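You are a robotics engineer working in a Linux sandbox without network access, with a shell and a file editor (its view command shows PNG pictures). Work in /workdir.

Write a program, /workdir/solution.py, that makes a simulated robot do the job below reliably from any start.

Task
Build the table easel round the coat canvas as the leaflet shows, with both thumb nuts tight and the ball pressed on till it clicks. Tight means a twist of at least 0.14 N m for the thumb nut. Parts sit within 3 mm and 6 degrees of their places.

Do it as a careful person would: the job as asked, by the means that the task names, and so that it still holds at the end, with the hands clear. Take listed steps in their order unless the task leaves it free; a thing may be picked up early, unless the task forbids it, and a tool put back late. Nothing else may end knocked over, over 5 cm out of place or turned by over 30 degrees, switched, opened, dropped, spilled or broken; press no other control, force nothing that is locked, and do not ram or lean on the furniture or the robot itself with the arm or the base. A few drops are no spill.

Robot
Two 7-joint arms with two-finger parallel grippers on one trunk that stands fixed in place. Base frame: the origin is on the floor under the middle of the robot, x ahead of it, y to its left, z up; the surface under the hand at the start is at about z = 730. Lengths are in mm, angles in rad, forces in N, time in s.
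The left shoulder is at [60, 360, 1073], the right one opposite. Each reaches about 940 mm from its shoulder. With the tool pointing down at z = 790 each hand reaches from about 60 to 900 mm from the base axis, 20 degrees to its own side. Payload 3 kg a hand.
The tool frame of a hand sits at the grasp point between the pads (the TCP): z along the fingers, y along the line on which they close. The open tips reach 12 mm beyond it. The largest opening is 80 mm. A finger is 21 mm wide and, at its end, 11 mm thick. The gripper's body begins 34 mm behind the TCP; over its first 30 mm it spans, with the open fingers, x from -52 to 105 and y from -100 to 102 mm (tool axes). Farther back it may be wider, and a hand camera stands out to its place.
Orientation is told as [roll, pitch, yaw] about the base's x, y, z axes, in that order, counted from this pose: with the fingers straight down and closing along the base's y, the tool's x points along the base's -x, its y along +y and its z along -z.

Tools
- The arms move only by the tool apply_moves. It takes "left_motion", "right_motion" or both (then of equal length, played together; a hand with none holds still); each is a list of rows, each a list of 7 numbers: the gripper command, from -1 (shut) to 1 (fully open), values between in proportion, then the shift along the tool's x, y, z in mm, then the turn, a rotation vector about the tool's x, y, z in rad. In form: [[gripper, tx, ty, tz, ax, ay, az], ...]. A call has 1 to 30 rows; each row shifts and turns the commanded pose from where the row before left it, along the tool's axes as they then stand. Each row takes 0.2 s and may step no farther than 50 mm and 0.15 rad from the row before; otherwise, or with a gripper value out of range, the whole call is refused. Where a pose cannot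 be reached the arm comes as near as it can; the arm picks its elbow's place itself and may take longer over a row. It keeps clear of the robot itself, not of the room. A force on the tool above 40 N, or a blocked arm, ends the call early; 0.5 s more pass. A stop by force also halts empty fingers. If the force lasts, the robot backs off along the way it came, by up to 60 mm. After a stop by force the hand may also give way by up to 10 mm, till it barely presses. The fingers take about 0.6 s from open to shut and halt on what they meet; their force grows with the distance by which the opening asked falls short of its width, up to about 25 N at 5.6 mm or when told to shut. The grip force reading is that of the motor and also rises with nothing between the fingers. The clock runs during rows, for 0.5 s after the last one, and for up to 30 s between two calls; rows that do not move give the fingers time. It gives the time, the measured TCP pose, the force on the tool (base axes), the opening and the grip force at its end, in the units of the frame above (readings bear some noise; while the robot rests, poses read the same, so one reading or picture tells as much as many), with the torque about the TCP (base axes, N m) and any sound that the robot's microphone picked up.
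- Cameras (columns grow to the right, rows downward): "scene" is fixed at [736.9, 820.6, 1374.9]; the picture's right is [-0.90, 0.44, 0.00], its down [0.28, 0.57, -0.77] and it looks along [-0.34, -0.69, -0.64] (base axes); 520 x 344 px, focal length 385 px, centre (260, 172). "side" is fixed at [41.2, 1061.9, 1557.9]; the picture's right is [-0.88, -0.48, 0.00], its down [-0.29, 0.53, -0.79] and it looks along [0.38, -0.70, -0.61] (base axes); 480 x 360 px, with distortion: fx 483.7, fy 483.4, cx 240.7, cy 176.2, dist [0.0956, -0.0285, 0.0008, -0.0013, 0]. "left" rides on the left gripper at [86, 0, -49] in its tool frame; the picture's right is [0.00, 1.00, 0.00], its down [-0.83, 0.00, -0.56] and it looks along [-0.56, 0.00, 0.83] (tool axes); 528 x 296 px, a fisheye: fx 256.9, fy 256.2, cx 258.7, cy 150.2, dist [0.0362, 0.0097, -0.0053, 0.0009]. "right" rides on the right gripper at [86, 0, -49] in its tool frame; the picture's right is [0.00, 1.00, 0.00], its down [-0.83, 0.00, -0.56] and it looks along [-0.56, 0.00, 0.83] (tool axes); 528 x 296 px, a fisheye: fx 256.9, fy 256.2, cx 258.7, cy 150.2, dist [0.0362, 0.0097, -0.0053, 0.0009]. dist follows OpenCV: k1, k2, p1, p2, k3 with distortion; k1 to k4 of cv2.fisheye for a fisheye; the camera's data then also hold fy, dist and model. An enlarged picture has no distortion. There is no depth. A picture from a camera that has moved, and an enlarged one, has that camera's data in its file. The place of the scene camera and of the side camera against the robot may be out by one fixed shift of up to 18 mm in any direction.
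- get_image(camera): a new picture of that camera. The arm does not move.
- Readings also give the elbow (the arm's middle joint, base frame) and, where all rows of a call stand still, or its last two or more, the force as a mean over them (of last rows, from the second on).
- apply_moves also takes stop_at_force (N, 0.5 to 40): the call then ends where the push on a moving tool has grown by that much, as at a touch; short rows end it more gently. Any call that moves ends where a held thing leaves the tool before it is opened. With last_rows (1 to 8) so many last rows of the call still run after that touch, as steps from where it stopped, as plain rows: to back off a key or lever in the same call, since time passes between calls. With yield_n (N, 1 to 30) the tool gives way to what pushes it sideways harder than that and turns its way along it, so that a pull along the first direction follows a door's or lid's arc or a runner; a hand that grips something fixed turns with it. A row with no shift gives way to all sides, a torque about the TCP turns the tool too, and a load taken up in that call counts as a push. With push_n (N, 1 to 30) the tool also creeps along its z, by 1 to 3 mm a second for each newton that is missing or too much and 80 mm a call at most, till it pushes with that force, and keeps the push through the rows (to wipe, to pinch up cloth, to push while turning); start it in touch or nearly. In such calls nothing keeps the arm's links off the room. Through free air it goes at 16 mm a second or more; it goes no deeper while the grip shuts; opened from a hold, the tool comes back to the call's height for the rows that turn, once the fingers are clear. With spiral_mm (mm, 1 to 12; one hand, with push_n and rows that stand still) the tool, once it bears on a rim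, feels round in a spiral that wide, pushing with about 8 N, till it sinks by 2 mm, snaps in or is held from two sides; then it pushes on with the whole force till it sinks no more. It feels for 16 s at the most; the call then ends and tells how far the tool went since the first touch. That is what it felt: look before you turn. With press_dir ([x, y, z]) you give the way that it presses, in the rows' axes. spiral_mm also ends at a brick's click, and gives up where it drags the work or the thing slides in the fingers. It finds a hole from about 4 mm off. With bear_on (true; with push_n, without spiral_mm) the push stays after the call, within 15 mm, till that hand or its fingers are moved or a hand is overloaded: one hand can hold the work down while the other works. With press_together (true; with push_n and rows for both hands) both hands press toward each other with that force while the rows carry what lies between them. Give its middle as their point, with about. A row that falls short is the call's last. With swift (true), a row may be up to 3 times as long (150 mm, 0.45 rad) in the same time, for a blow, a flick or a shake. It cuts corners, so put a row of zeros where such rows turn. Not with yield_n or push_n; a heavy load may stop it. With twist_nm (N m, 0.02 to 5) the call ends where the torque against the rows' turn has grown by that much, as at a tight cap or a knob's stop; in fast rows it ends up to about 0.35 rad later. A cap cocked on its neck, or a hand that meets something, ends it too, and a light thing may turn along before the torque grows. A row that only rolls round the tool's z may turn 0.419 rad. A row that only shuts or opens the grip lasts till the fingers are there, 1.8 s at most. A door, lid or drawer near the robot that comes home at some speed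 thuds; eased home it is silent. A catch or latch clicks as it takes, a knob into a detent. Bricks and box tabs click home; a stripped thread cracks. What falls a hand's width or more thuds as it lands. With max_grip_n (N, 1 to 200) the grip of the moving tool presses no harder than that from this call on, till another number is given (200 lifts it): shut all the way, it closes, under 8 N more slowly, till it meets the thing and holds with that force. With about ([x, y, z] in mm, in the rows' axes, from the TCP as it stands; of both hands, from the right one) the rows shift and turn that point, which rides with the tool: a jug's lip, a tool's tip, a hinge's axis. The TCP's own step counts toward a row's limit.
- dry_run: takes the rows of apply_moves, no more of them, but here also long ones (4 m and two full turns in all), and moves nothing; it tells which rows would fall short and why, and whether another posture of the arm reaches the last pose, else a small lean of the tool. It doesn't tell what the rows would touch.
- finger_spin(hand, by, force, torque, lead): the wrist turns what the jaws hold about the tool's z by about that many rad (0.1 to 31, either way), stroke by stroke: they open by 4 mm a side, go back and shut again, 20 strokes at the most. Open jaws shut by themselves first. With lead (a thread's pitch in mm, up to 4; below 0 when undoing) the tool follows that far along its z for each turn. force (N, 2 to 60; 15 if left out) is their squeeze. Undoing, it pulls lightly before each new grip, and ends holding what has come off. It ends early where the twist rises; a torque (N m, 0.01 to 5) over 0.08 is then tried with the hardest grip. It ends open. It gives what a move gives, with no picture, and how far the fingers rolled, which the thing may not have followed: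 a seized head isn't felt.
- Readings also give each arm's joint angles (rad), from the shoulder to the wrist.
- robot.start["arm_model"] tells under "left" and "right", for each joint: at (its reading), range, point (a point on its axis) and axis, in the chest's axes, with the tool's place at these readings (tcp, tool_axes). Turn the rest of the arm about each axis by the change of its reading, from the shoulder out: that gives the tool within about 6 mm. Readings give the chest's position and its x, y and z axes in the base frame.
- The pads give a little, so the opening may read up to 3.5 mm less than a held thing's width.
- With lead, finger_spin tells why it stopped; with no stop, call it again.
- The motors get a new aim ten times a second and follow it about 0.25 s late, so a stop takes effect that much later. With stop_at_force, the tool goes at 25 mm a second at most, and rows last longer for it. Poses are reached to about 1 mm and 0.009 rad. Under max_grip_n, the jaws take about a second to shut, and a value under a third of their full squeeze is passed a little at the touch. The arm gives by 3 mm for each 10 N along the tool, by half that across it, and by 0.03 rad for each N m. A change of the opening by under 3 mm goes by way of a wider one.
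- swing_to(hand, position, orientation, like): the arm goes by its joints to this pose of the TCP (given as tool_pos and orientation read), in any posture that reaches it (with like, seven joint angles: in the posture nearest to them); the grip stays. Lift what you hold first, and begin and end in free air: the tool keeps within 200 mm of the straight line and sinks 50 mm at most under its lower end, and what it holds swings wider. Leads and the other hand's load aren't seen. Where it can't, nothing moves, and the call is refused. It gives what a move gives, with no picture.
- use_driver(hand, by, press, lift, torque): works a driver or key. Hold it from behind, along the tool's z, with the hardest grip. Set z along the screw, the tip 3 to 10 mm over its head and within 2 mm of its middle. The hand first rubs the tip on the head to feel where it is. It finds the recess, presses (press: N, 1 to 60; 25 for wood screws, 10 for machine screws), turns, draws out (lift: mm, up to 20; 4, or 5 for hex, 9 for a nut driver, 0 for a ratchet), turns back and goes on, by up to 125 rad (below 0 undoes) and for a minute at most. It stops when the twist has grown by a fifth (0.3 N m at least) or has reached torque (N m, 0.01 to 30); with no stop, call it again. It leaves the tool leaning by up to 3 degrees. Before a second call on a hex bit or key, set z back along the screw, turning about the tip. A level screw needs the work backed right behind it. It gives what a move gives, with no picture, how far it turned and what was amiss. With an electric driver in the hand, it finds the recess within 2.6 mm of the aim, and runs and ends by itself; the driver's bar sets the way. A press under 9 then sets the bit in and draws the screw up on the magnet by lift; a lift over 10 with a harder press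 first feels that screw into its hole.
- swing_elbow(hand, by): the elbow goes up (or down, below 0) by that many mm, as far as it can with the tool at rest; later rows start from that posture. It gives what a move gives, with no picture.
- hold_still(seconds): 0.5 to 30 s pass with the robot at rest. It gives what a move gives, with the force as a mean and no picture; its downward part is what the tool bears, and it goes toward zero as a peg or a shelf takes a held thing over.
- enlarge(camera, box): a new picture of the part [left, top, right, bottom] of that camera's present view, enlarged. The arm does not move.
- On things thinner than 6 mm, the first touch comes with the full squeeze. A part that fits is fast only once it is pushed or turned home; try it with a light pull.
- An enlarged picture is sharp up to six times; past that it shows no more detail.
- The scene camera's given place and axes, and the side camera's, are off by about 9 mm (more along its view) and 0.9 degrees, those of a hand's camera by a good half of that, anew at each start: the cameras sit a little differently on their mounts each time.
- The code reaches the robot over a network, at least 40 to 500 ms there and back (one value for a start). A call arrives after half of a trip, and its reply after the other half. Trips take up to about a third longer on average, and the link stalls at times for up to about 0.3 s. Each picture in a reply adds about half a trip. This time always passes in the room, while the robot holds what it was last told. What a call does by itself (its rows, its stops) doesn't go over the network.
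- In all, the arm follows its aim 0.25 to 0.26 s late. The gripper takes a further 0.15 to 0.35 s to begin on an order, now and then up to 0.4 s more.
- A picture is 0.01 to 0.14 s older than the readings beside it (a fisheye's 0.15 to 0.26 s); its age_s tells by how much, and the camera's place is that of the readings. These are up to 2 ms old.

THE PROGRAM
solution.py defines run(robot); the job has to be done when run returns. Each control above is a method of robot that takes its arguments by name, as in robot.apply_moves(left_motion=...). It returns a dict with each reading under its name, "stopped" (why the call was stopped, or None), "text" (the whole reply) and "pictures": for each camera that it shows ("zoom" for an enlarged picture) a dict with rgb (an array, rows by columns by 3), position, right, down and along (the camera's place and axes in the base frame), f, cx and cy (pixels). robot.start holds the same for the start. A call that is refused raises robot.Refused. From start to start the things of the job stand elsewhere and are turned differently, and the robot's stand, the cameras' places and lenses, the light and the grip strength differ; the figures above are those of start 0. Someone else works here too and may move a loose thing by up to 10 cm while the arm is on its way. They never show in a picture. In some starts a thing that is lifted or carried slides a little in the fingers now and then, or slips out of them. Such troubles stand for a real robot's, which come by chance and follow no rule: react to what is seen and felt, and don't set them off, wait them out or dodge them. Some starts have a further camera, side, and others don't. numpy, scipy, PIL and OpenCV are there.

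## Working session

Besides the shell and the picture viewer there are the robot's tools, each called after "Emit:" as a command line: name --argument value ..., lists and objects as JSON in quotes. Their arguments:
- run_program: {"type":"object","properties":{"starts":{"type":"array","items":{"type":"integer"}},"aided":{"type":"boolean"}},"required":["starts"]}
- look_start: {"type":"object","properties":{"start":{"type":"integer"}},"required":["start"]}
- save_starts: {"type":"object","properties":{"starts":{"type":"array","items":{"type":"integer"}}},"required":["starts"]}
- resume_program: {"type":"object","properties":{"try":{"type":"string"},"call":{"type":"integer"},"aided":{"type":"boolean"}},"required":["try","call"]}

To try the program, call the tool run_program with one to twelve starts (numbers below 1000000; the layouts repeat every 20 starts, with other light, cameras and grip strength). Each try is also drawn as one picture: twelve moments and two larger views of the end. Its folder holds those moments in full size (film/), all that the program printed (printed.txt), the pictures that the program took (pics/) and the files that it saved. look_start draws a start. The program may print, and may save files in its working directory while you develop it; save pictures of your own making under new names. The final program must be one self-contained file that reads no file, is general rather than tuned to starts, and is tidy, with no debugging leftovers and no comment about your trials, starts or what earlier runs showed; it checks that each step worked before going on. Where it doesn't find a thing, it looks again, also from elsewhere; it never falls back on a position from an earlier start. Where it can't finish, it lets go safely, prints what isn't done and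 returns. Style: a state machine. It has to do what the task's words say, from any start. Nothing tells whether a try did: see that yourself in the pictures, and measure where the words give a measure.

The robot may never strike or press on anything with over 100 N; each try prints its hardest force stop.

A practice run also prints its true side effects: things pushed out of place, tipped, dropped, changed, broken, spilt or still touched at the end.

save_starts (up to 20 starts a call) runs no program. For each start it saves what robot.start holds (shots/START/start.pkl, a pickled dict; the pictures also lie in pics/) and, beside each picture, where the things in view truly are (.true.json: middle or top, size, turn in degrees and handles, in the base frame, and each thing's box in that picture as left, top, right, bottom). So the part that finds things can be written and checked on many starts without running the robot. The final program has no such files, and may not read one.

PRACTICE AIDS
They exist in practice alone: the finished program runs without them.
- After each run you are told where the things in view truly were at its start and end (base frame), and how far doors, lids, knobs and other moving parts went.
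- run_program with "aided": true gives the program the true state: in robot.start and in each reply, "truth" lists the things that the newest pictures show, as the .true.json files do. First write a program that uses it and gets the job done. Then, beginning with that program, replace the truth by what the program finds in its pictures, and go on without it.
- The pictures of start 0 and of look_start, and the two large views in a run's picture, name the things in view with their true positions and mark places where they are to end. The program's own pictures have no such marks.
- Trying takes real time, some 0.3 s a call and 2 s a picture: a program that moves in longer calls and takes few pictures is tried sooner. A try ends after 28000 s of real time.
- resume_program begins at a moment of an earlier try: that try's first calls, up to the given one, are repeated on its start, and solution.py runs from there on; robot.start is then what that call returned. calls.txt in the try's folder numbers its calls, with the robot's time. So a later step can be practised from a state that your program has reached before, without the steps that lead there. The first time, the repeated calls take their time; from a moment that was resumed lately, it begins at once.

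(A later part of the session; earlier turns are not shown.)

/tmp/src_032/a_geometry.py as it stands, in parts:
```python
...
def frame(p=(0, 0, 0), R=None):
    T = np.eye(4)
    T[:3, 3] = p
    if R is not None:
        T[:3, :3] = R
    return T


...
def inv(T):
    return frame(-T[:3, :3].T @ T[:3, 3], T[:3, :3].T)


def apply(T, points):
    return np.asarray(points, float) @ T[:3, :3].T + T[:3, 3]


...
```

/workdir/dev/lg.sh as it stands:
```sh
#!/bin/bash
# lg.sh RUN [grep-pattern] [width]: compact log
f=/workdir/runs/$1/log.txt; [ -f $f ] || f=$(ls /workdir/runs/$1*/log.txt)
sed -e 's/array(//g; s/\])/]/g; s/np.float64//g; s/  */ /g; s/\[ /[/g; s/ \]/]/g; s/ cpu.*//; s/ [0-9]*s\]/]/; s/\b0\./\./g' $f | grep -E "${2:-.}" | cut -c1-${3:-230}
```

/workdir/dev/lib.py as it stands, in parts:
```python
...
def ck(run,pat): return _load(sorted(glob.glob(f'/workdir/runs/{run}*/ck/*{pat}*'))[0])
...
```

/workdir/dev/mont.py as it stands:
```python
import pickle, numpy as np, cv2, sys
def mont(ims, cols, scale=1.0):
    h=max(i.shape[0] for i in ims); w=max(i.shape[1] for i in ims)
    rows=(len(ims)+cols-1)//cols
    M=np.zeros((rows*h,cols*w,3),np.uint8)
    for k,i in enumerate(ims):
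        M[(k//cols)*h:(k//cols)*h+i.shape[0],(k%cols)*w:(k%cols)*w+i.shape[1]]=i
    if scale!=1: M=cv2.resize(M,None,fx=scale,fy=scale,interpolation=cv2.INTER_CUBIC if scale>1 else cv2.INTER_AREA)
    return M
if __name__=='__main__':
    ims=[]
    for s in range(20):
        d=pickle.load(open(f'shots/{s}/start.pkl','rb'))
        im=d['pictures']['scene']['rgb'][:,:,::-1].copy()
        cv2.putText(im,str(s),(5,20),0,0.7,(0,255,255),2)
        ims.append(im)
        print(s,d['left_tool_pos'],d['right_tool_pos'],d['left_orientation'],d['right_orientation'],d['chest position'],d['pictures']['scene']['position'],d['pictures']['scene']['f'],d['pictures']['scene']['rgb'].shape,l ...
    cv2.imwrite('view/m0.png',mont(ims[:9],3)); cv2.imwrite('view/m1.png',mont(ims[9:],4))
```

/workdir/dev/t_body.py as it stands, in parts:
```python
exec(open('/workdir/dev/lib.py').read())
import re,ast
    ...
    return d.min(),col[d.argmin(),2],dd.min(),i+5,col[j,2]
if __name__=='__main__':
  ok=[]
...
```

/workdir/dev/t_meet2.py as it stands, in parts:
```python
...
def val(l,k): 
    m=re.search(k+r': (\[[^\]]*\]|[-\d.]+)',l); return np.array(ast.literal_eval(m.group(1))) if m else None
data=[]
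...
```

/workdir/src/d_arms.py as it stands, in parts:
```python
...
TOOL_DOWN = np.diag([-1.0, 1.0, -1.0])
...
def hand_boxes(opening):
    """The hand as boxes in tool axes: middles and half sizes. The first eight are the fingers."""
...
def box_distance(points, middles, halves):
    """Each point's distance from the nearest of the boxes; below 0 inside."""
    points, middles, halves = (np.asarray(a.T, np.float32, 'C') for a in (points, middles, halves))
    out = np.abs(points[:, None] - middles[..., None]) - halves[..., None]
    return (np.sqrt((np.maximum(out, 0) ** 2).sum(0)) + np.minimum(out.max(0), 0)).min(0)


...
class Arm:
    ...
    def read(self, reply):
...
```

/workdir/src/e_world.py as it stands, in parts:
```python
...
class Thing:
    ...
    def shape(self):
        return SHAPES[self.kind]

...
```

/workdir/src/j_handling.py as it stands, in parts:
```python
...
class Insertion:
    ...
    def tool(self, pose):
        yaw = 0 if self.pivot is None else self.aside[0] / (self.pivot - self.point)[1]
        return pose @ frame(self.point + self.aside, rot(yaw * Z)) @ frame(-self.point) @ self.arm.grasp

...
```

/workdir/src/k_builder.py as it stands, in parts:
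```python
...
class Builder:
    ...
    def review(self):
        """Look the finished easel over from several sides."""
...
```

Emit:
run_program --starts '[111,112,113,114,116,117,118,119,120,121,122]'

```text
start 111: the program ran to its end; ended at 2194 s after 1121 calls; force stops 0; side effects: none; picture: runs/041_start111/film.png
truly, at the start (base frame, mm): easel upright middle [515.0, 317.0, 753.0], turned 105.0 degrees; brass peg middle [594.0, -182.0, 745.0], turned -92.0 degrees; easel upright middle [567.0, 317.0, 753.0], turned 105.0 degrees; brass peg middle [740.0, -239.0, 744.0], turned 56.0 degrees; easel ledge middle [625.0, 273.0, 746.0], turned -85.0 degrees; head rail middle [696.0, 290.0, 747.0], turned 85.0 degrees; easel mast middle [775.0, 316.0, 755.0], turned 147.0 degrees; coat canvas middle [770.0, -195.0, 813.0], turned -90.0 degrees; canvas clamp middle [524.0, 57.0, 746.0], turned 106.0 degrees; pencil drawer middle [473.0, -154.0, 749.0], turned -14.0 degrees; blue water pot middle [689.0, -282.0, 749.0], turned -103.0 degrees; short red brush middle [693.0, -145.0, 751.0], turned -180.0 degrees; thumb nut middle [487.0, 0.0, 745.0], turned 132.0 degrees; thumb nut middle [445.0, 66.0, 737.0], turned 96.0 degrees; ball finial middle [656.0, -137.0, 750.0], turned 97.0 degrees; easel work mat middle [640.0, 80.0, 744.0], turned -90.0 degrees
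truly, at the end (base frame, mm): easel upright middle [726.0, 130.0, 861.0], turned -92.0 degrees; brass peg middle [711.0, 31.0, 816.0], turned 112.0 degrees; easel upright middle [726.0, 30.0, 861.0], turned -92.0 degrees; brass peg middle [711.0, 131.0, 816.0], turned -95.0 degrees; easel ledge middle [709.0, 80.0, 831.0], turned -90.0 degrees; head rail middle [736.0, 80.0, 925.0], turned 90.0 degrees; easel mast middle [743.0, 80.0, 968.0], turned -90.0 degrees; coat canvas middle [712.0, 80.0, 910.0], turned -90.0 degrees; canvas clamp middle [732.0, 80.0, 987.0], turned -90.0 degrees; pencil drawer middle [663.0, 81.0, 757.0], turned -90.0 degrees; blue water pot middle [638.0, 18.0, 790.0], turned 22.0 degrees; short red brush middle [631.0, 104.0, 788.0], turned 0.0 degrees; thumb nut middle [738.0, 30.0, 940.0], turned -148.0 degrees; thumb nut middle [738.0, 130.0, 940.0], turned 162.0 degrees; ball finial middle [751.0, 80.0, 1018.0], turned -24.0 degrees
The easel is built.

start 112: the program ran to its end; ended at 1804 s after 1022 calls; force stops 0; side effects: none; picture: runs/041_start112/film.png
truly, at the start (base frame, mm): easel upright middle [365.0, 267.0, 753.0], turned 112.0 degrees; brass peg middle [319.0, -346.0, 750.0], turned -163.0 degrees; easel upright middle [417.0, 267.0, 753.0], turned 112.0 degrees; brass peg middle [578.0, -224.0, 744.0], turned -173.0 degrees; easel ledge middle [487.0, 265.0, 746.0], turned -90.0 degrees; head rail middle [592.0, 288.0, 747.0], turned -91.0 degrees; easel mast middle [625.0, 266.0, 755.0], turned 161.0 degrees; coat canvas middle [620.0, -245.0, 813.0], turned -90.0 degrees; canvas clamp middle [685.0, -237.0, 742.0], turned -148.0 degrees; pencil drawer middle [467.0, -364.0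, 746.0], turned 123.0 degrees; blue water pot middle [300.0, -268.0, 745.0], turned -55.0 degrees; short red brush middle [543.0, -195.0, 751.0], turned -180.0 degrees; thumb nut middle [408.0, 113.0, 745.0], turned -127.0 degrees; thumb nut middle [502.0, -136.0, 745.0], turned -98.0 degrees; ball finial middle [390.0, -27.0, 750.0], turned 68.0 degrees; easel box middle [537.0, 30.0, 770.0], turned -90.0 degrees
truly, at the end (base frame, mm): easel upright middle [577.0, 80.0, 861.0], turned -90.0 degrees; brass peg middle [560.0, -20.0, 816.0], turned -108.0 degrees; easel upright middle [576.0, -20.0, 861.0], turned -90.0 degrees; brass peg middle [533.0, 67.0, 782.0], turned 144.0 degrees; easel ledge middle [487.0, 265.0, 746.0], turned -90.0 degrees; head rail middle [592.0, 288.0, 747.0], turned -91.0 degrees; easel mast middle [625.0, 266.0, 755.0], turned 163.0 degrees; coat canvas middle [620.0, -245.0, 813.0], turned -90.0 degrees; canvas clamp middle [686.0, -237.0, 742.0], turned -148.0 degrees; pencil drawer middle [467.0, -364.0, 746.0], turned 123.0 degrees; blue water pot middle [300.0, -268.0, 745.0], turned -55.0 degrees; short red brush middle [543.0, -195.0, 751.0], turned -180.0 degrees; thumb nut middle [408.0, 113.0, 745.0], turned -127.0 degrees; thumb nut middle [502.0, -136.0, 745.0], turned -98.0 degrees; ball finial middle [390.0, -27.0, 750.0], turned 68.0 degrees; easel leaflet middle [803.0, 31.0, 863.0], turned -93.0 degrees
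CARRY: the peg slipped out of the fingers
RECOVER: the left arm did not get there: stopped in row 2 (left hand): the held thing left the tool; the commanded pose is now the measured one
FIND: no peg is in sight
FIND: no peg is in sight
FIND: no peg is in sight
FIND: no peg is in sight
FIND: no peg is in sight
FIND: no peg is in sight
FIND: no peg is in sight
FIND: no peg is in sight
FIND: no peg is in sight
FIND: no peg is in sight
capped
stopped as asked

start 113: the program ran to its end; ended at 3384 s after 1723 calls; force stops 0; side effects: none; picture: runs/041_start113/film.png
truly, at the start (base frame, mm): easel upright middle [465.0, 217.0, 753.0], turned 107.0 degrees; brass peg middle [666.0, -381.0, 750.0], turned -32.0 degrees; easel upright middle [517.0, 217.0, 753.0], turned 107.0 degrees; brass peg middle [463.0, -59.0, 744.0], turned 50.0 degrees; easel ledge middle [587.0, 215.0, 746.0], turned -90.0 degrees; head rail middle [659.0, 171.0, 747.0], turned 76.0 degrees; easel mast middle [725.0, 216.0, 755.0], turned 157.0 degrees; coat canvas middle [720.0, -295.0, 813.0], turned -90.0 degrees; canvas clamp middle [581.0, -368.0, 746.0], turned 128.0 degrees; pencil drawer middle [480.0, 35.0, 749.0], turned 140.0 degrees; blue water pot middle [487.0, -159.0, 753.0], turned 41.0 degrees; short red brush middle [643.0, -245.0, 751.0], turned -180.0 degrees; thumb nut middle [492.0, -382.0, 741.0], turned 2.0 degrees; thumb nut middle [540.0, -441.0, 737.0], turned -74.0 degrees; ball finial middle [567.0, -167.0, 750.0], turned -28.0 degrees; easel box middle [638.0, -20.0, 770.0], turned -90.0 degrees
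truly, at the end (base frame, mm): easel upright middle [676.0, 30.0, 861.0], turned -92.0 degrees; brass peg middle [661.0, -69.0, 816.0], turned 82.0 degrees; easel upright middle [676.0, -69.0, 861.0], turned -91.0 degrees; brass peg middle [661.0, 31.0, 816.0], turned -91.0 degrees; easel ledge middle [659.0, -20.0, 831.0], turned -90.0 degrees; head rail middle [685.0, -19.0, 925.0], turned 90.0 degrees; easel mast middle [693.0, -19.0, 968.0], turned -90.0 degrees; coat canvas middle [662.0, -20.0, 910.0], turned -90.0 degrees; canvas clamp middle [683.0, -20.0, 987.0], turned -89.0 degrees; pencil drawer middle [614.0, -20.0, 757.0], turned -90.0 degrees; blue water pot middle [340.0, -377.0, 17.0], turned -55.0 degrees; short red brush middle [643.0, -245.0, 751.0], turned -180.0 degrees; thumb nut middle [687.0, -69.0, 940.0], turned -171.0 degrees; thumb nut middle [687.0, 30.0, 940.0], turned 27.0 degrees; ball finial middle [702.0, -19.0, 1018.0], turned -41.0 degrees; easel work mat middle [590.0, -20.0, 744.0], turned -90.0 degrees
CARRY: the nut slipped out of the fingers
PICK: the drawer slipped out of the fingers
CARRY: the pot slipped out of the fingers
FIND: no pot is in sight
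FIND: no pot is in sight
FIND: no pot is in sight
FIND: no pot is in sight
FIND: no pot is in sight
FIND: no pot is in sight
FIND: no pot is in sight
FIND: no pot is in sight
FIND: no pot is in sight
capped
stopped as asked

start 114: the program ran to its end; ended at 2528 s after 1223 calls; force stops 0; side effects: none; picture: runs/041_start114/film.png
truly, at the start (base frame, mm): easel upright middle [465.0, 317.0, 753.0], turned 109.0 degrees; brass peg middle [750.0, -244.0, 744.0], turned -75.0 degrees; easel upright middle [517.0, 317.0, 753.0], turned 109.0 degrees; brass peg middle [499.0, -12.0, 744.0], turned -63.0 degrees; easel ledge middle [587.0, 315.0, 746.0], turned -90.0 degrees; head rail middle [642.0, 416.0, 747.0], turned 92.0 degrees; easel mast middle [725.0, 316.0, 755.0], turned 154.0 degrees; coat canvas middle [720.0, -195.0, 813.0], turned -90.0 degrees; canvas clamp middle [440.0, -259.0, 743.0], turned -23.0 degrees; pencil drawer middle [513.0, -75.0, 749.0], turned -90.0 degrees; blue water pot middle [403.0, -38.0, 749.0], turned -33.0 degrees; short red brush middle [643.0, -145.0, 751.0], turned -180.0 degrees; thumb nut middle [603.0, -277.0, 740.0], turned -25.0 degrees; thumb nut middle [673.0, -213.0, 745.0], turned -12.0 degrees; ball finial middle [486.0, 36.0, 750.0], turned -123.0 degrees; easel box middle [637.0, 80.0, 770.0], turned -90.0 degrees
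truly, at the end (base frame, mm): easel upright middle [676.0, 130.0, 861.0], turned -92.0 degrees; easel upright middle [676.0, 31.0, 861.0], turned -91.0 degrees; brass peg middle [661.0, 30.0, 816.0], turned 90.0 degrees; easel ledge middle [659.0, 80.0, 831.0], turned -90.0 degrees; head rail middle [685.0, 81.0, 925.0], turned 91.0 degrees; easel mast middle [693.0, 81.0, 968.0], turned -89.0 degrees; coat canvas middle [661.0, 81.0, 910.0], turned -90.0 degrees; canvas clamp middle [683.0, 81.0, 987.0], turned -89.0 degrees; pencil drawer middle [613.0, 81.0, 757.0], turned -90.0 degrees; blue water pot middle [588.0, 19.0, 790.0], turned 173.0 degrees; short red brush middle [581.0, 103.0, 788.0], turned 1.0 degrees; thumb nut middle [687.0, 130.0, 940.0], turned -35.0 degrees; thumb nut middle [687.0, 31.0, 940.0], turned -154.0 degrees; ball finial middle [702.0, 81.0, 1018.0], turned 152.0 degrees
PICK: the fingers met something on their way
PUT_DOWN: the peg slipped out of the fingers
PICK: the fingers shut to 0 mm on a part that is 23 mm wide
The easel is built.

start 116: the program ran to its end; ended at 2351 s after 1183 calls; force stops 0; side effects: none; picture: runs/041_start116/film.png
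truly, at the start (base frame, mm): easel upright middle [465.0, 267.0, 753.0], turned 112.0 degrees; brass peg middle [674.0, -270.0, 744.0], turned 131.0 degrees; easel upright middle [517.0, 267.0, 753.0], turned 112.0 degrees; brass peg middle [388.0, -194.0, 750.0], turned 125.0 degrees; easel ledge middle [587.0, 265.0, 746.0], turned -90.0 degrees; head rail middle [650.0, 333.0, 747.0], turned 98.0 degrees; easel mast middle [725.0, 266.0, 755.0], turned 162.0 degrees; coat canvas middle [720.0, -245.0, 813.0], turned -90.0 degrees; canvas clamp middle [578.0, -121.0, 746.0], turned 159.0 degrees; pencil drawer middle [444.0, -82.0, 749.0], turned 150.0 degrees; blue water pot middle [724.0, -371.0, 745.0], turned 52.0 degrees; short red brush middle [643.0, -195.0, 751.0], turned -180.0 degrees; thumb nut middle [471.0, -375.0, 737.0], turned 59.0 degrees; thumb nut middle [742.0, -28.0, 745.0], turned -74.0 degrees; ball finial middle [648.0, -360.0, 742.0], turned 95.0 degrees; easel box middle [638.0, 30.0, 770.0], turned -90.0 degrees
truly, at the end (base frame, mm): easel upright middle [676.0, 80.0, 861.0], turned -92.0 degrees; brass peg middle [661.0, -19.0, 816.0], turned 87.0 degrees; easel upright middle [677.0, -20.0, 861.0], turned -91.0 degrees; brass peg middle [659.0, 80.0, 816.0], turned 90.0 degrees; easel ledge middle [659.0, 30.0, 831.0], turned -90.0 degrees; head rail middle [686.0, 30.0, 925.0], turned 91.0 degrees; easel mast middle [693.0, 30.0, 968.0], turned -89.0 degrees; coat canvas middle [662.0, 30.0, 910.0], turned -89.0 degrees; canvas clamp middle [682.0, 30.0, 987.0], turned -89.0 degrees; pencil drawer middle [614.0, 30.0, 757.0], turned -90.0 degrees; blue water pot middle [589.0, -32.0, 790.0], turned -101.0 degrees; short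 red brush middle [581.0, 54.0, 788.0], turned 0.0 degrees; thumb nut middle [688.0, -20.0, 940.0], turned 159.0 degrees; thumb nut middle [688.0, 80.0, 940.0], turned 9.0 degrees; ball finial middle [701.0, 30.0, 1018.0], turned 35.0 degrees
PICK: the peg is no longer where it was
The easel is built.

start 117: the program ran to its end; ended at 2440 s after 1104 calls; force stops 0; side effects: none; picture: runs/041_start117/film.png
truly, at the start (base frame, mm): easel upright middle [515.0, 367.0, 753.0], turned 108.0 degrees; brass peg middle [467.0, -61.0, 744.0], turned -92.0 degrees; easel upright middle [567.0, 367.0, 753.0], turned 108.0 degrees; brass peg middle [598.0, -255.0, 750.0], turned -54.0 degrees; easel ledge middle [643.0, 344.0, 746.0], turned 102.0 degrees; head rail middle [715.0, 365.0, 747.0], turned -90.0 degrees; easel mast middle [775.0, 366.0, 755.0], turned 156.0 degrees; coat canvas middle [770.0, -145.0, 813.0], turned -90.0 degrees; canvas clamp middle [677.0, -207.0, 745.0], turned 180.0 degrees; pencil drawer middle [520.0, 181.0, 749.0], turned 175.0 degrees; blue water pot middle [782.0, -276.0, 745.0], turned 154.0 degrees; short red brush middle [693.0, -95.0, 751.0], turned -180.0 degrees; thumb nut middle [727.0, -202.0, 745.0], turned -26.0 degrees; thumb nut middle [479.0, 77.0, 745.0], turned 13.0 degrees; ball finial middle [558.0, 83.0, 750.0], turned -82.0 degrees; easel work mat middle [640.0, 130.0, 744.0], turned -90.0 degrees
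truly, at the end (base frame, mm): easel upright middle [726.0, 181.0, 861.0], turned -92.0 degrees; brass peg middle [711.0, 81.0, 816.0], turned -93.0 degrees; easel upright middle [726.0, 81.0, 861.0], turned -92.0 degrees; brass peg middle [710.0, 181.0, 816.0], turned -69.0 degrees; easel ledge middle [709.0, 131.0, 831.0], turned -90.0 degrees; head rail middle [735.0, 131.0, 925.0], turned -90.0 degrees; easel mast middle [743.0, 131.0, 968.0], turned -90.0 degrees; coat canvas middle [712.0, 132.0, 910.0], turned -90.0 degrees; canvas clamp middle [732.0, 131.0, 987.0], turned -90.0 degrees; pencil drawer middle [664.0, 131.0, 757.0], turned -90.0 degrees; blue water pot middle [639.0, 68.0, 790.0], turned 171.0 degrees; short red brush middle [631.0, 155.0, 788.0], turned 0.0 degrees; thumb nut middle [737.0, 181.0, 940.0], turned -120.0 degrees; thumb nut middle [737.0, 81.0, 940.0], turned -165.0 degrees; ball finial middle [751.0, 131.0, 1018.0], turned -157.0 degrees
The easel is built.

start 118: the program ran to its end; ended at 2546 s after 1133 calls; force stops 0; side effects: none; picture: runs/041_start118/film.png
truly, at the start (base frame, mm): easel upright middle [365.0, 317.0, 753.0], turned 106.0 degrees; brass peg middle [341.0, 32.0, 744.0], turned -81.0 degrees; easel upright middle [417.0, 317.0, 753.0], turned 106.0 degrees; brass peg middle [503.0, -36.0, 744.0], turned -137.0 degrees; easel ledge middle [495.0, 333.0, 746.0], turned -104.0 degrees; head rail middle [565.0, 315.0, 747.0], turned -90.0 degrees; easel mast middle [625.0, 316.0, 755.0], turned 151.0 degrees; coat canvas middle [620.0, -195.0, 813.0], turned -90.0 degrees; canvas clamp middle [607.0, -75.0, 751.0], turned -90.0 degrees; pencil drawer middle [344.0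, -289.0, 747.0], turned 157.0 degrees; blue water pot middle [504.0, -331.0, 745.0], turned -4.0 degrees; short red brush middle [543.0, -145.0, 751.0], turned -180.0 degrees; thumb nut middle [456.0, -85.0, 745.0], turned 167.0 degrees; thumb nut middle [330.0, -85.0, 745.0], turned -47.0 degrees; ball finial middle [725.0, -211.0, 742.0], turned 174.0 degrees; easel box middle [537.0, 80.0, 770.0], turned -90.0 degrees
truly, at the end (base frame, mm): easel upright middle [576.0, 130.0, 861.0], turned -92.0 degrees; brass peg middle [561.0, 31.0, 816.0], turned -91.0 degrees; easel upright middle [576.0, 31.0, 861.0], turned -91.0 degrees; brass peg middle [561.0, 131.0, 816.0], turned -92.0 degrees; easel ledge middle [559.0, 80.0, 831.0], turned -90.0 degrees; head rail middle [586.0, 81.0, 925.0], turned -89.0 degrees; easel mast middle [594.0, 81.0, 968.0], turned -89.0 degrees; coat canvas middle [562.0, 81.0, 910.0], turned -90.0 degrees; canvas clamp middle [584.0, 80.0, 987.0], turned -90.0 degrees; pencil drawer middle [513.0, 81.0, 757.0], turned -90.0 degrees; blue water pot middle [488.0, 19.0, 790.0], turned -179.0 degrees; short red brush middle [481.0, 103.0, 788.0], turned 1.0 degrees; thumb nut middle [588.0, 31.0, 940.0], turned -90.0 degrees; thumb nut middle [588.0, 130.0, 940.0], turned 14.0 degrees; ball finial middle [604.0, 81.0, 1018.0], turned 157.0 degrees
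CARRY: the pot slipped out of the fingers
The easel is built.

start 119: the program ran to its end; ended at 2525 s after 1218 calls; force stops 0; side effects: none; picture: runs/041_start119/film.png
truly, at the start (base frame, mm): easel upright middle [365.0, 217.0, 753.0], turned 108.0 degrees; brass peg middle [503.0, -150.0, 744.0], turned 84.0 degrees; easel upright middle [417.0, 217.0, 753.0], turned 108.0 degrees; brass peg middle [346.0, -116.0, 744.0], turned 49.0 degrees; easel ledge middle [483.0, 287.0, 746.0], turned 91.0 degrees; head rail middle [550.0, 241.0, 747.0], turned -87.0 degrees; easel mast middle [625.0, 216.0, 755.0], turned 155.0 degrees; coat canvas middle [620.0, -295.0, 813.0], turned -90.0 degrees; canvas clamp middle [364.0, -18.0, 746.0], turned 60.0 degrees; pencil drawer middle [413.0, -175.0, 749.0], turned -90.0 degrees; blue water pot middle [487.0, -369.0, 753.0], turned 171.0 degrees; short red brush middle [543.0, -245.0, 751.0], turned -180.0 degrees; thumb nut middle [310.0, -184.0, 739.0], turned 103.0 degrees; thumb nut middle [595.0, -212.0, 745.0], turned 90.0 degrees; ball finial middle [376.0, -297.0, 750.0], turned -18.0 degrees; easel box middle [538.0, -20.0, 770.0], turned -90.0 degrees
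truly, at the end (base frame, mm): easel upright middle [576.0, 30.0, 861.0], turned -91.0 degrees; brass peg middle [560.0, 31.0, 816.0], turned -99.0 degrees; easel upright middle [577.0, -69.0, 861.0], turned -91.0 degrees; brass peg middle [561.0, -69.0, 816.0], turned -97.0 degrees; easel ledge middle [559.0, -20.0, 831.0], turned -90.0 degrees; head rail middle [586.0, -19.0, 925.0], turned -89.0 degrees; easel mast middle [593.0, -20.0, 968.0], turned -89.0 degrees; coat canvas middle [562.0, -21.0, 910.0], turned -89.0 degrees; canvas clamp middle [582.0, -20.0, 988.0], turned -89.0 degrees; pencil drawer middle [514.0, -20.0, 757.0], turned -90.0 degrees; blue water pot middle [488.0, -82.0, 790.0], turned 37.0 degrees; short red brush middle [482.0, 3.0, 788.0], turned 179.0 degrees; thumb nut middle [587.0, 30.0, 940.0], turned -32.0 degrees; thumb nut middle [588.0, -69.0, 940.0], turned 97.0 degrees; ball finial middle [600.0, -20.0, 1018.0], turned -30.0 degrees
PICK: the fingers met something on their way
PICK: the fingers met something on their way
The easel is built.

start 120: the program ran to its end; ended at 2601 s after 1176 calls; force stops 0; side effects: none; picture: runs/041_start120/film.png
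truly, at the start (base frame, mm): easel upright middle [415.0, 417.0, 753.0], turned 104.0 degrees; brass peg middle [693.0, -191.0, 750.0], turned 138.0 degrees; easel upright middle [467.0, 417.0, 753.0], turned 104.0 degrees; brass peg middle [481.0, 159.0, 744.0], turned -157.0 degrees; easel ledge middle [559.0, 440.0, 746.0], turned 52.0 degrees; head rail middle [433.0, 218.0, 747.0], turned 82.0 degrees; easel mast middle [675.0, 416.0, 755.0], turned 148.0 degrees; coat canvas middle [670.0, -95.0, 813.0], turned -90.0 degrees; canvas clamp middle [385.0, -29.0, 746.0], turned -111.0 degrees; pencil drawer middle [576.0, -210.0, 746.0], turned -30.0 degrees; blue water pot middle [474.0, -166.0, 753.0], turned 28.0 degrees; short red brush middle [593.0, -45.0, 751.0], turned -180.0 degrees; thumb nut middle [404.0, 110.0, 745.0], turned 21.0 degrees; thumb nut middle [382.0, -263.0, 737.0], turned 48.0 degrees; ball finial middle [795.0, -88.0, 742.0], turned 169.0 degrees; easel box middle [588.0, 180.0, 770.0], turned -90.0 degrees
truly, at the end (base frame, mm): easel upright middle [626.0, 230.0, 861.0], turned -92.0 degrees; easel upright middle [626.0, 130.0, 861.0], turned -91.0 degrees; brass peg middle [611.0, 131.0, 816.0], turned -93.0 degrees; easel ledge middle [609.0, 180.0, 831.0], turned -90.0 degrees; head rail middle [636.0, 180.0, 925.0], turned 91.0 degrees; easel mast middle [643.0, 181.0, 968.0], turned -89.0 degrees; coat canvas middle [612.0, 181.0, 910.0], turned -90.0 degrees; canvas clamp middle [633.0, 181.0, 987.0], turned -89.0 degrees; pencil drawer middle [563.0, 180.0, 757.0], turned -89.0 degrees; blue water pot middle [538.0, 118.0, 790.0], turned -138.0 degrees; short red brush middle [531.0, 204.0, 788.0], turned 0.0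 degrees; thumb nut middle [638.0, 130.0, 940.0], turned 120.0 degrees; thumb nut middle [637.0, 230.0, 940.0], turned 149.0 degrees; ball finial middle [652.0, 181.0, 1018.0], turned 89.0 degrees
The easel is built.

start 121: the program ran to its end; ended at 2543 s after 1297 calls; force stops 0; side effects: none; picture: runs/041_start121/film.png
truly, at the start (base frame, mm): easel upright middle [565.0, 217.0, 753.0], turned 109.0 degrees; brass peg middle [580.0, -75.0, 744.0], turned 44.0 degrees; easel upright middle [617.0, 217.0, 753.0], turned 109.0 degrees; brass peg middle [493.0, -176.0, 750.0], turned -5.0 degrees; easel ledge middle [687.0, 215.0, 746.0], turned -90.0 degrees; head rail middle [766.0, 253.0, 747.0], turned -99.0 degrees; easel mast middle [825.0, 216.0, 755.0], turned 159.0 degrees; coat canvas middle [820.0, -295.0, 813.0], turned -90.0 degrees; canvas clamp middle [635.0, -414.0, 738.0], turned -128.0 degrees; pencil drawer middle [613.0, -175.0, 749.0], turned -90.0 degrees; blue water pot middle [511.0, -38.0, 750.0], turned -121.0 degrees; short red brush middle [743.0, -245.0, 751.0], turned -180.0 degrees; thumb nut middle [775.0, -340.0, 745.0], turned -173.0 degrees; thumb nut middle [687.0, -410.0, 737.0], turned 179.0 degrees; ball finial middle [715.0, -141.0, 750.0], turned 2.0 degrees; easel box middle [738.0, -20.0, 770.0], turned -90.0 degrees
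truly, at the end (base frame, mm): easel upright middle [776.0, 29.0, 861.0], turned -92.0 degrees; brass peg middle [761.0, -70.0, 816.0], turned -97.0 degrees; easel upright middle [776.0, -70.0, 861.0], turned -91.0 degrees; brass peg middle [761.0, 30.0, 816.0], turned -70.0 degrees; easel ledge middle [759.0, -20.0, 831.0], turned -90.0 degrees; head rail middle [786.0, -20.0, 925.0], turned 90.0 degrees; easel mast middle [793.0, -20.0, 968.0], turned -90.0 degrees; coat canvas middle [762.0, -20.0, 910.0], turned -90.0 degrees; canvas clamp middle [782.0, -21.0, 987.0], turned -90.0 degrees; pencil drawer middle [714.0, -20.0, 757.0], turned -90.0 degrees; blue water pot middle [689.0, -82.0, 790.0], turned 79.0 degrees; short red brush middle [682.0, 3.0, 788.0], turned 0.0 degrees; thumb nut middle [788.0, -70.0, 940.0], turned 52.0 degrees; thumb nut middle [788.0, 29.0, 940.0], turned -60.0 degrees; ball finial middle [801.0, -20.0, 1018.0], turned -30.0 degrees
The easel is built.

start 122: the program ran to its end; ended at 2167 s after 1130 calls; force stops 0; side effects: none; picture: runs/041_start122/film.png
truly, at the start (base frame, mm): easel upright middle [515.0, 217.0, 753.0], turned 106.0 degrees; brass peg middle [516.0, -238.0, 745.0], turned -150.0 degrees; easel upright middle [567.0, 217.0, 753.0], turned 106.0 degrees; brass peg middle [515.0, -362.0, 744.0], turned 1.0 degrees; easel ledge middle [637.0, 215.0, 746.0], turned -90.0 degrees; head rail middle [712.0, 173.0, 747.0], turned 97.0 degrees; easel mast middle [775.0, 216.0, 755.0], turned 154.0 degrees; coat canvas middle [770.0, -295.0, 813.0], turned -90.0 degrees; canvas clamp middle [719.0, -401.0, 738.0], turned 99.0 degrees; pencil drawer middle [536.0, -10.0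, 749.0], turned 169.0 degrees; blue water pot middle [455.0, -322.0, 749.0], turned 16.0 degrees; short red brush middle [693.0, -245.0, 751.0], turned -180.0 degrees; thumb nut middle [611.0, -438.0, 737.0], turned -18.0 degrees; thumb nut middle [820.0, -300.0, 740.0], turned -17.0 degrees; ball finial middle [653.0, -361.0, 750.0], turned -20.0 degrees; easel box middle [688.0, -20.0, 770.0], turned -90.0 degrees
truly, at the end (base frame, mm): easel upright middle [726.0, 30.0, 861.0], turned -92.0 degrees; brass peg middle [711.0, -70.0, 816.0], turned -97.0 degrees; easel upright middle [726.0, -70.0, 861.0], turned -91.0 degrees; brass peg middle [711.0, 31.0, 816.0], turned 85.0 degrees; easel ledge middle [709.0, -20.0, 831.0], turned -90.0 degrees; head rail middle [736.0, -20.0, 925.0], turned 91.0 degrees; easel mast middle [743.0, -20.0, 968.0], turned -89.0 degrees; coat canvas middle [712.0, -20.0, 910.0], turned -90.0 degrees; canvas clamp middle [733.0, -20.0, 987.0], turned -89.0 degrees; pencil drawer middle [662.0, -20.0, 757.0], turned -90.0 degrees; blue water pot middle [638.0, -82.0, 790.0], turned -180.0 degrees; short red brush middle [631.0, 5.0, 788.0], turned 0.0 degrees; thumb nut middle [738.0, 30.0, 940.0], turned 90.0 degrees; thumb nut middle [738.0, -69.0, 940.0], turned -150.0 degrees; ball finial middle [752.0, -20.0, 1018.0], turned -130.0 degrees
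The easel is built.
```

```bash
cd /workdir; F='box \[|easel \[|joint|shares|knob|hole'; echo 119; dev/lg.sh 041_start119 '.' 190 | grep -vE "$F" | grep -B6 -A4 TROUBLE | head -50;  dev/lg.sh 041_start119 '.' 190 | grep -vE "$F" | grep -A22 "brush FIND" | head -40; echo 113;  dev/lg.sh 041_start113 '.' 190 | grep -vE "$F" | grep -B7 -A2 "slipped"
```

```text
119
[914] == clamp NEXT_STEP
[914] == ball FIND
[923] lay flat ball 2.63 -.12 (.93, .94)
[923] part [375.19 -296.5 737.68 . -. 109.45] plan direct right .86 .97 grip [2.5 . 18.66 -. -160. -.] z [-.32 -.11 -.94] 39.8
[923] == ball PICK
[927] last look [-.08 -.13 .04 .01 -.02 -.17] .93 54
[929] TROUBLE the fingers met something on their way
[929] == ball RECOVER
[930] == ball FIND
[936] lay flat ball 6.31 -.57 (.86, .84)
[936] part [375.38 -295.99 737.71 . -. -.91] plan direct right .85 .96 grip [-2.5 . 18.66 . 160. .] z [-.33 -.09 -.94] 39.8
[936] == ball PICK
[941] last look [-.14 .18 .04 -.01 -. -.09] .92 81
[943] TROUBLE the fingers met something on their way
[943] == ball RECOVER
[971] == ball FIND
[977] lay flat ball 2.96 .25 (.94, .95)
[977] hindrance 1.14 None
[1150] == brush FIND
[1162] lay flat brush .38 6.8 (.94, .94)
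[1162] part [541.88 -244.33 749.52 -.01 -3.53 -.05] plan direct right .9 3.36 grip [. -7. -8.94 7.85 7.85 -89.75] z [-. -.17 -.98] 26
[1162] == brush PICK
[1166] last look [.12 .18 -.39 .03 . .03] .93 130
[1169] closed 8.6 10 [.64 .13 -.52 .14 .11 -.14] [.4 .6 .2]
[1170] == brush CARRY
[1170] route direct 2.26 z [.63 -.17 -.75] x [-.11 -.99 .13] 16 3
[1173] == brush ALIGN
[1187] in hand [-.14 .27 -1.77 -1.57 -.04 .44] .83
[1188] == brush INSERT
[1190] entered 0 ((3.799693338716338), [.23, -.28, .]) .54
[1190] clicked False
[1190] == brush CONFIRM
[1194] locate [-.19 -.7 4.23 -.45 -.07 -.18] .86 251
[1194] confirm [-.19 -.7 4.23 -.45 -.07 -.18] slid [1.13 -.64 -.12 .18 .26 -.06]
[1195] released [-.7 -2.1 1.6] 15.7
[1196] == brush VERIFY
[1200] locate [-.09 -.8 1.16 -.48 -.27 -.69] .9 394
[1200] == brush NEXT_STEP
[1200] == - REVIEW
[1215] final right upright: [-.03 .04 -.12 -.11 .21 -.61] left upright: [.11 -.02 -.15 .09 .18 -.46] right peg: [-.03 .03 -.02 -.52 -.61 .01] left peg: [-.04 .08 .31 -1.49 -.63 .05] ledge: [
[1215] == - FINISH
113
[469] lay flat nut 2.26 .17 (.87, .86)
[469] part [491.6 -374.87 741.5 83.26 -41.69 44.57] plan direct right .72 2.34 grip [-8.44 . 9. . 130. .] z [-.02 .64 -.77] 39.4
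[469] == right_thumb_nut PICK
[473] last look [.03 -.04 . -.15 .01 .] .89 84
[476] closed 21.7 23.4 [.07 .73 -1.29 .08 .2 .04] [.2 .5 .2]
[477] == right_thumb_nut CARRY
[477] route direct 1.62 z [-.07 .77 -.64] x [-.12 -.64 -.76] 33.4 0
[480] TROUBLE the nut slipped out of the fingers
[480] == right_thumb_nut RECOVER
[489] == right_thumb_nut FIND
--
[990] == ball NEXT_STEP
[990] == drawer FIND
[1000] lay flat drawer .77 -.62 (.84, .85)
[1000] part [514.73 75.29 737.6 .02 .03 -130.25] plan direct left 1.49 1.69 grip [40. . 20.94 -. -170. -.] z [.11 .13 -.98] 72
[1000] == drawer PICK
[1004] last look [.19 -.03 .07 -.08 .04 -.07] .95 286
[1007] closed 55.4 56 [-.61 -.26 -.25 .03 -.04 -.04] [. .5 .8]
[1008] TROUBLE the drawer slipped out of the fingers
[1008] == drawer RECOVER
[1015] == drawer FIND
--
[1104] lay flat pot 1.2 .11 (.91, .9)
[1104] part [487.28 -158.2 738.1 .01 -.01 -9.32] plan direct right .24 .3 grip [. . 26.14 . 170. .] z [-.16 -.06 -.98] 50.4
[1104] == pot PICK
[1108] last look [-.09 .07 -.02 -.09 .25 -.74] .88 222
[1111] closed 33.7 34.4 [.06 -.06 -.29 -.03 .06 .12] [.6 -.9 .8]
[1112] == pot CARRY
[1112] route direct .04 z [.17 . -.98] x [-.98 -. -.17] 44.4 0
[1113] TROUBLE the pot slipped out of the fingers
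[1113] == pot RECOVER
[1121] == pot FIND
```

```bash
cd /workdir; ls runs/041_start119/snap | tail -3; python3 - <<'E'
import cv2,numpy as np,glob
a=cv2.imread(glob.glob('/workdir/runs/041_start119/snap/*review.jpg')[0])
b=cv2.imread('/workdir/runs/041_start119/snap/0927_pick.jpg')
print(a.shape,b.shape)
cv2.imwrite('/workdir/view/a.png',np.vstack([a[:,:1584],b]))
E
grep -E "^(928|929|942|943) " runs/041_start119/replies.txt | grep -oE "^[0-9]+|right_tool_pos[^|]*|right_ft_force[^|]*|stopped.*" | cut -c1-200 | paste -sd' '; grep -E "^(111[1-3]) " runs/041_start113/replies.txt | cut -c1-900
```

```text
1200_VERIFY.pkl
1215_review.jpg
1215_review.pkl
(528, 2112, 3) (528, 1584, 3)
928 right_tool_pos: [384.8, -293.4, 777.1]  right_ft_force: [1.2, 0.3, -0.5]  929 right_tool_pos: [378.7, -295.2, 760.2]  right_ft_force: [-0.2, -0.5, 0.1]  stopped in row 9 (right hand): the force on the tool changed by as much as was asked; the commanded pose now lies on the row's line, as far along as the tool got 942 right_tool_pos: [385.4, -293.4, 777.0]  right_ft_force: [0.8, 0.2, -0.8]  943 right_tool_pos: [379.0, -294.6, 760.0]  right_ft_force: [-0.3, -0.6, 0.8]  stopped in row 9 (right hand): the force on the tool changed by as much as was asked; the commanded pose now lies on the row's line, as far along as the tool got
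1111 apply_moves {'right_motion': '1 rows', 'max_grip_n': 200.0} clock: 2399.1 | left_tool_pos: [340.3, 449.9, 1150.2] | left_orientation: [-0.002, -0.002, -0.004] | left_ft_force: [0.5, -0.3, 0.0] | left_mean force: [0.06, -0.03, 0.09] | left_moment: [0.0, 0.0, -0.03] | left_opening: 60.2 | left_grip_force: 0.1 | left_joint angles: [-0.283, -0.864, -0.023, 2.606, -0.016, 1.398, -0.297] | right_tool_pos: [487.4, -158.0, 764.5] | right_orientation: [0.0, -0.178, -2.794] | right_ft_force: [0.6, -0.9, 0.8] | right_mean force: [-0.11, -0.1, 0.17] | right_moment: [-0.02, -0.02, 0.0] | right_opening: 33.7 | right_grip_force: 34.9 | right_joint angles: [0.365, 0.469, 0.066, 2.332, -0.03, 0.518, -3.035] | right joints allow a turn about the tool's z of: [5.76, -1.222]
1112 apply_moves {'right_motion': '8 rows'} clock: 2401.4 | left_tool_pos: [340.3, 449.9, 1150.1] | left_orientation: [-0.002, -0.002, -0.004] | left_ft_force: [-0.6, -0.9, 0.9] | left_moment: [-0.03, 0.02, 0.01] | left_opening: 60.2 | left_grip_force: 0.0 | left_joint angles: [-0.283, -0.864, -0.023, 2.606, -0.016, 1.398, -0.297] | right_tool_pos: [487.6, -157.8, 824.5] | right_orientation: [-0.002, -0.176, -2.794] | right_ft_force: [0.0, -0.5, 0.0] | right_moment: [-0.02, 0.01, 0.02] | right_opening: 33.7 | right_grip_force: 35.0 | right_joint angles: [0.374, 0.311, 0.063, 2.361, -0.005, 0.646, -3.051] | right joints allow a turn about the tool's z of: [5.76, -0.698]
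1113 swing_to {'hand': 'right', 'position': [406.2317819251422, -196.2534863218653, 874.5002427231598], 'orientation': [-0.001959400351307039, -0.17600496617240724, -2.794024788006683], 'like': [0.4154028144096125, -0.022167225481986342, 0.02138445448468466, 2.6625598285336403, 0.02898734926848421, 0.6766969775927707, -3.0760283748638004]} clock: 2403.2 | left_tool_pos: [340.4, 449.7, 1150.1] | left_orientation: [-0.002, -0.002, -0.004] | left_ft_force: [0.0, -0.5, -0.1] | left_moment: [0.03, 0.02, -0.01] | left_opening: 60.2 | left_grip_force: 0.1 | left_joint angles: [-0.281, -0.864, -0.023, 2.606, -0.016, 1.398, -0.297] | right_tool_pos: [406.5, -196.1, 874.9] | right_orientation: [-0.002, -0.176, -2.794] | right_ft_force: [0.5, -0.6, -0.5] | right_moment: [0.02, 0.0, 0.0] | right_opening: 5.2 | right_grip_force: 0.0 | right_joint angles: [0.354, -0.023, 0.084, 2.66, 0.03, 0.679, -3.0
```

View /workdir/view/a.png

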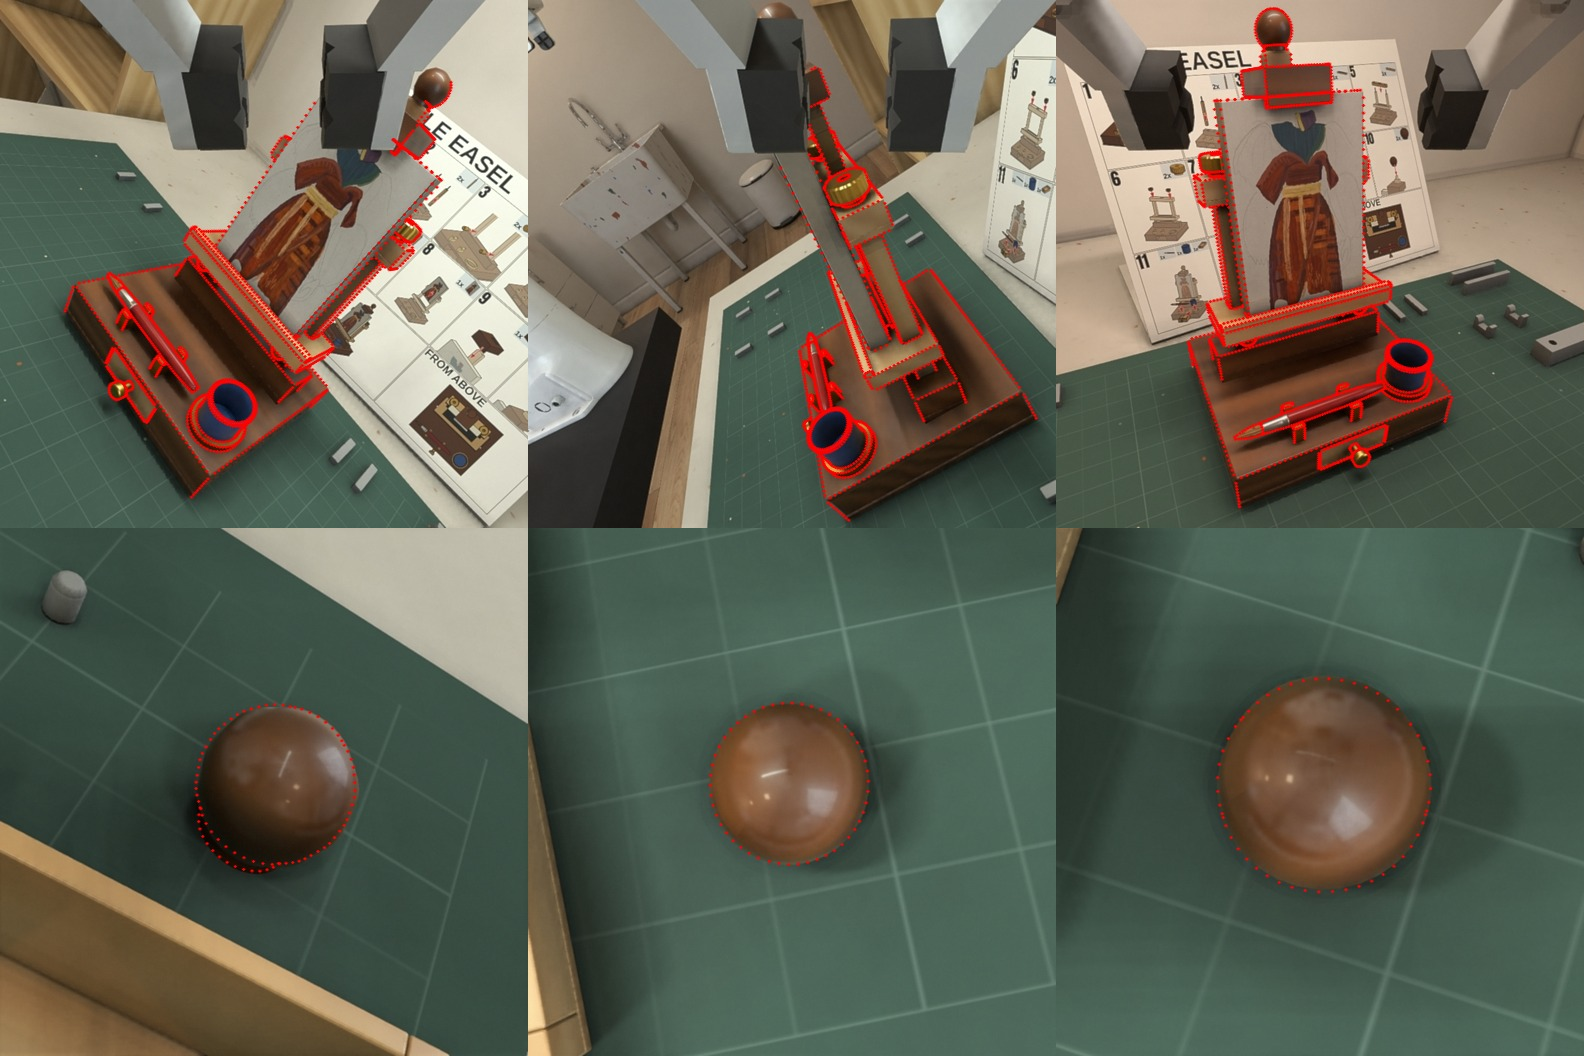

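```bash
cd /workdir; F='box \[|easel \[|joint|shares|knob|hole'; dev/lg.sh 041_start119 '.' 190 | grep -vE "$F" | grep -A8 '^\[977\] hind'; echo 114;  dev/lg.sh 041_start114 '.' 190 | grep -vE "$F" | grep -B4 -A1 TROUBLE; cat dev/t_body.py | head -12; cat > /tmp/t8.py <<'E'
exec(open('/workdir/dev/lib.py').read())
def parse(l,side):
    g=lambda k:eval(re.search(side+'_'+k+r': (\[[^\]]*\]|[-\d.]+)',l).group(1))
    return frame(g('tool_pos'),Rotation.from_euler('xyz',g('orientation')).as_matrix()@TOOL_DOWN),np.array(g('joint angles')),g('opening'),g('ft_force'),g('moment')
def rep(run,n): return next(l for l in open(f'/workdir/runs/{run}/replies.txt') if l.startswith(f'{n} '))
if __name__=='__main__':
  for run,c,ns in (('041_start119','0923_ball_PICK',(928,929)),):
    b=ck(run,c); a=b.option.arm; print('goal',b.option.tool[:3,3],b.option.tool[:3,:3].T)
    for n in ns:
        T,q,o,F,M=parse(rep(run,n),a.side); print(n,T[:3,3],q,o,F,M)
        for t in b.world.things:
            P=apply(inv(T)@t.pose,t.shape.cloud); d=box_distance(P,*hand_boxes(round(o)))
            if d.min()<30: print('   ',t.kind,d.min().round(1),P[d.argmin()])
E
OPENBLAS_NUM_THREADS=1 python3 /tmp/t8.py; grep "^929 " runs/041_start119/replies.txt | cut -c1-120
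```

```text
[977] hindrance 1.14 None
[977] part [375.19 -296.46 737.88 . . -124.18] plan direct left 1.04 1.14 grip [. . 16.3 . 180. .] z [. . -1.] 39.8
[977] == ball PICK
[985] last look [-.02 .04 .17 -.01 .01 .01] .78 72
[988] closed 22.9 23.8 [-.37 -.01 -.85 -.16 -.13 .13] [-.6 -.3 .3]
[989] == ball CARRY
[989] route direct .04 z [-.13 -. -.99] x [-.27 .96 .03] 33.8 0
[992] == ball ALIGN
[1003] in hand [-.48 -.13 -.44 -.09 .35 -.04] .89
114
[210] lay flat peg .41 .32 (.91, .91)
[210] part [514.08 -.61 744.27 36.74 -82.2 5.29] plan direct left 4.06 5.73 grip [-11.87 . 31. . 110. .] z [.3 .16 -.94] 19.7
[210] == right_peg PICK
[217] last look [-.09 .46 .03 .81 .31 .] .71 78
[219] TROUBLE the fingers met something on their way
[219] == right_peg RECOVER
--
[342] closed 38.1 39 [.38 -.38 -.88 -.04 .21 -.05] [.2 -.9 1.3]
[343] == left_peg CARRY
[343] route stopover 2.2 z [-.06 .06 -1.] x [-.7 .7 .09] 55 0
[343] == left_peg PUT_DOWN
[344] TROUBLE the peg slipped out of the fingers
[344] == left_peg RECOVER
--
[543] lay flat nut 2.99 -.12 (.91, .93)
[543] part [672.64 -213.24 737.72 .01 -. 10.8] plan direct right .66 .75 grip [. . 13.5 . 180. .] z [. . -1.] 39.4
[543] == right_thumb_nut PICK
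[548] last look [-.11 .17 -.21 .03 -.07 .08] .91 74
[551] TROUBLE the fingers shut to 0 mm on a part that is 23 mm wide
[551] == right_thumb_nut RECOVER
exec(open('/workdir/dev/lib.py').read())
import re,ast
def parse(line,side):
    g=lambda k: np.array(ast.literal_eval(re.search(side+'_'+k+r': (\[[^\]]*\]|[-0-9.]+)',line).group(1)))
    return frame(g('tool_pos'),Rotation.from_euler('xyz',g('orientation')).as_matrix()@TOOL_DOWN),g('joint angles'),float(g('opening'))
class R: pass
def chain(run,side):
    b=_load(sorted(glob.glob(run+'/ck/*.pkl'))[1],R()); return b.rig.arms[SIDES.index(side)].chain
def dist(ch,T,q,o):
    base=ch.points[0]; col=np.array([(base[0],base[1],z) for z in np.arange(740,1074,10.)])
    d=box_distance(apply(inv(T),col),*hand_boxes(round(o)))
    balls,r=ch.links(q); dd=(np.linalg.norm(balls[5:,None]-col,axis=2)-r[5:,None])
goal [ 377.56 -295.7   756.34] [[-0.89 -0.3   0.34]
 [-0.32  0.95  0.  ]
 [-0.32 -0.11 -0.94]]
928 [ 384.8 -293.4  777.1] [ 0.18  0.25  0.02  2.68 -0.09  0.57 -0.03] 39.2 [1.2, 0.3, -0.5] [0.0, 0.07, -0.02]
    mat 21.0 [-28.32 -33.19  23.08]
    ball 14.1 [-0.51  8.64 21.05]
929 [ 378.7 -295.2  760.2] [ 0.18  0.3   0.02  2.69 -0.1   0.51 -0.02] 39.2 [-0.2, -0.5, 0.1] [0.04, 0.02, 0.0]
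    mat 17.8 [-28.34 -34.63   5.08]
    drawer 21.3 [-39.56  91.03 -14.11]
    pot 19.8 [-57.48 -93.56 -30.68]
    ball 7.9 [  1.61 -11.6   10.27]
929 apply_moves {'right_motion': '9 rows', 'stop_at_force': 5} clock: 1949.2 | left_tool_pos: [340.3, 450.0, 1150.0] | l
```

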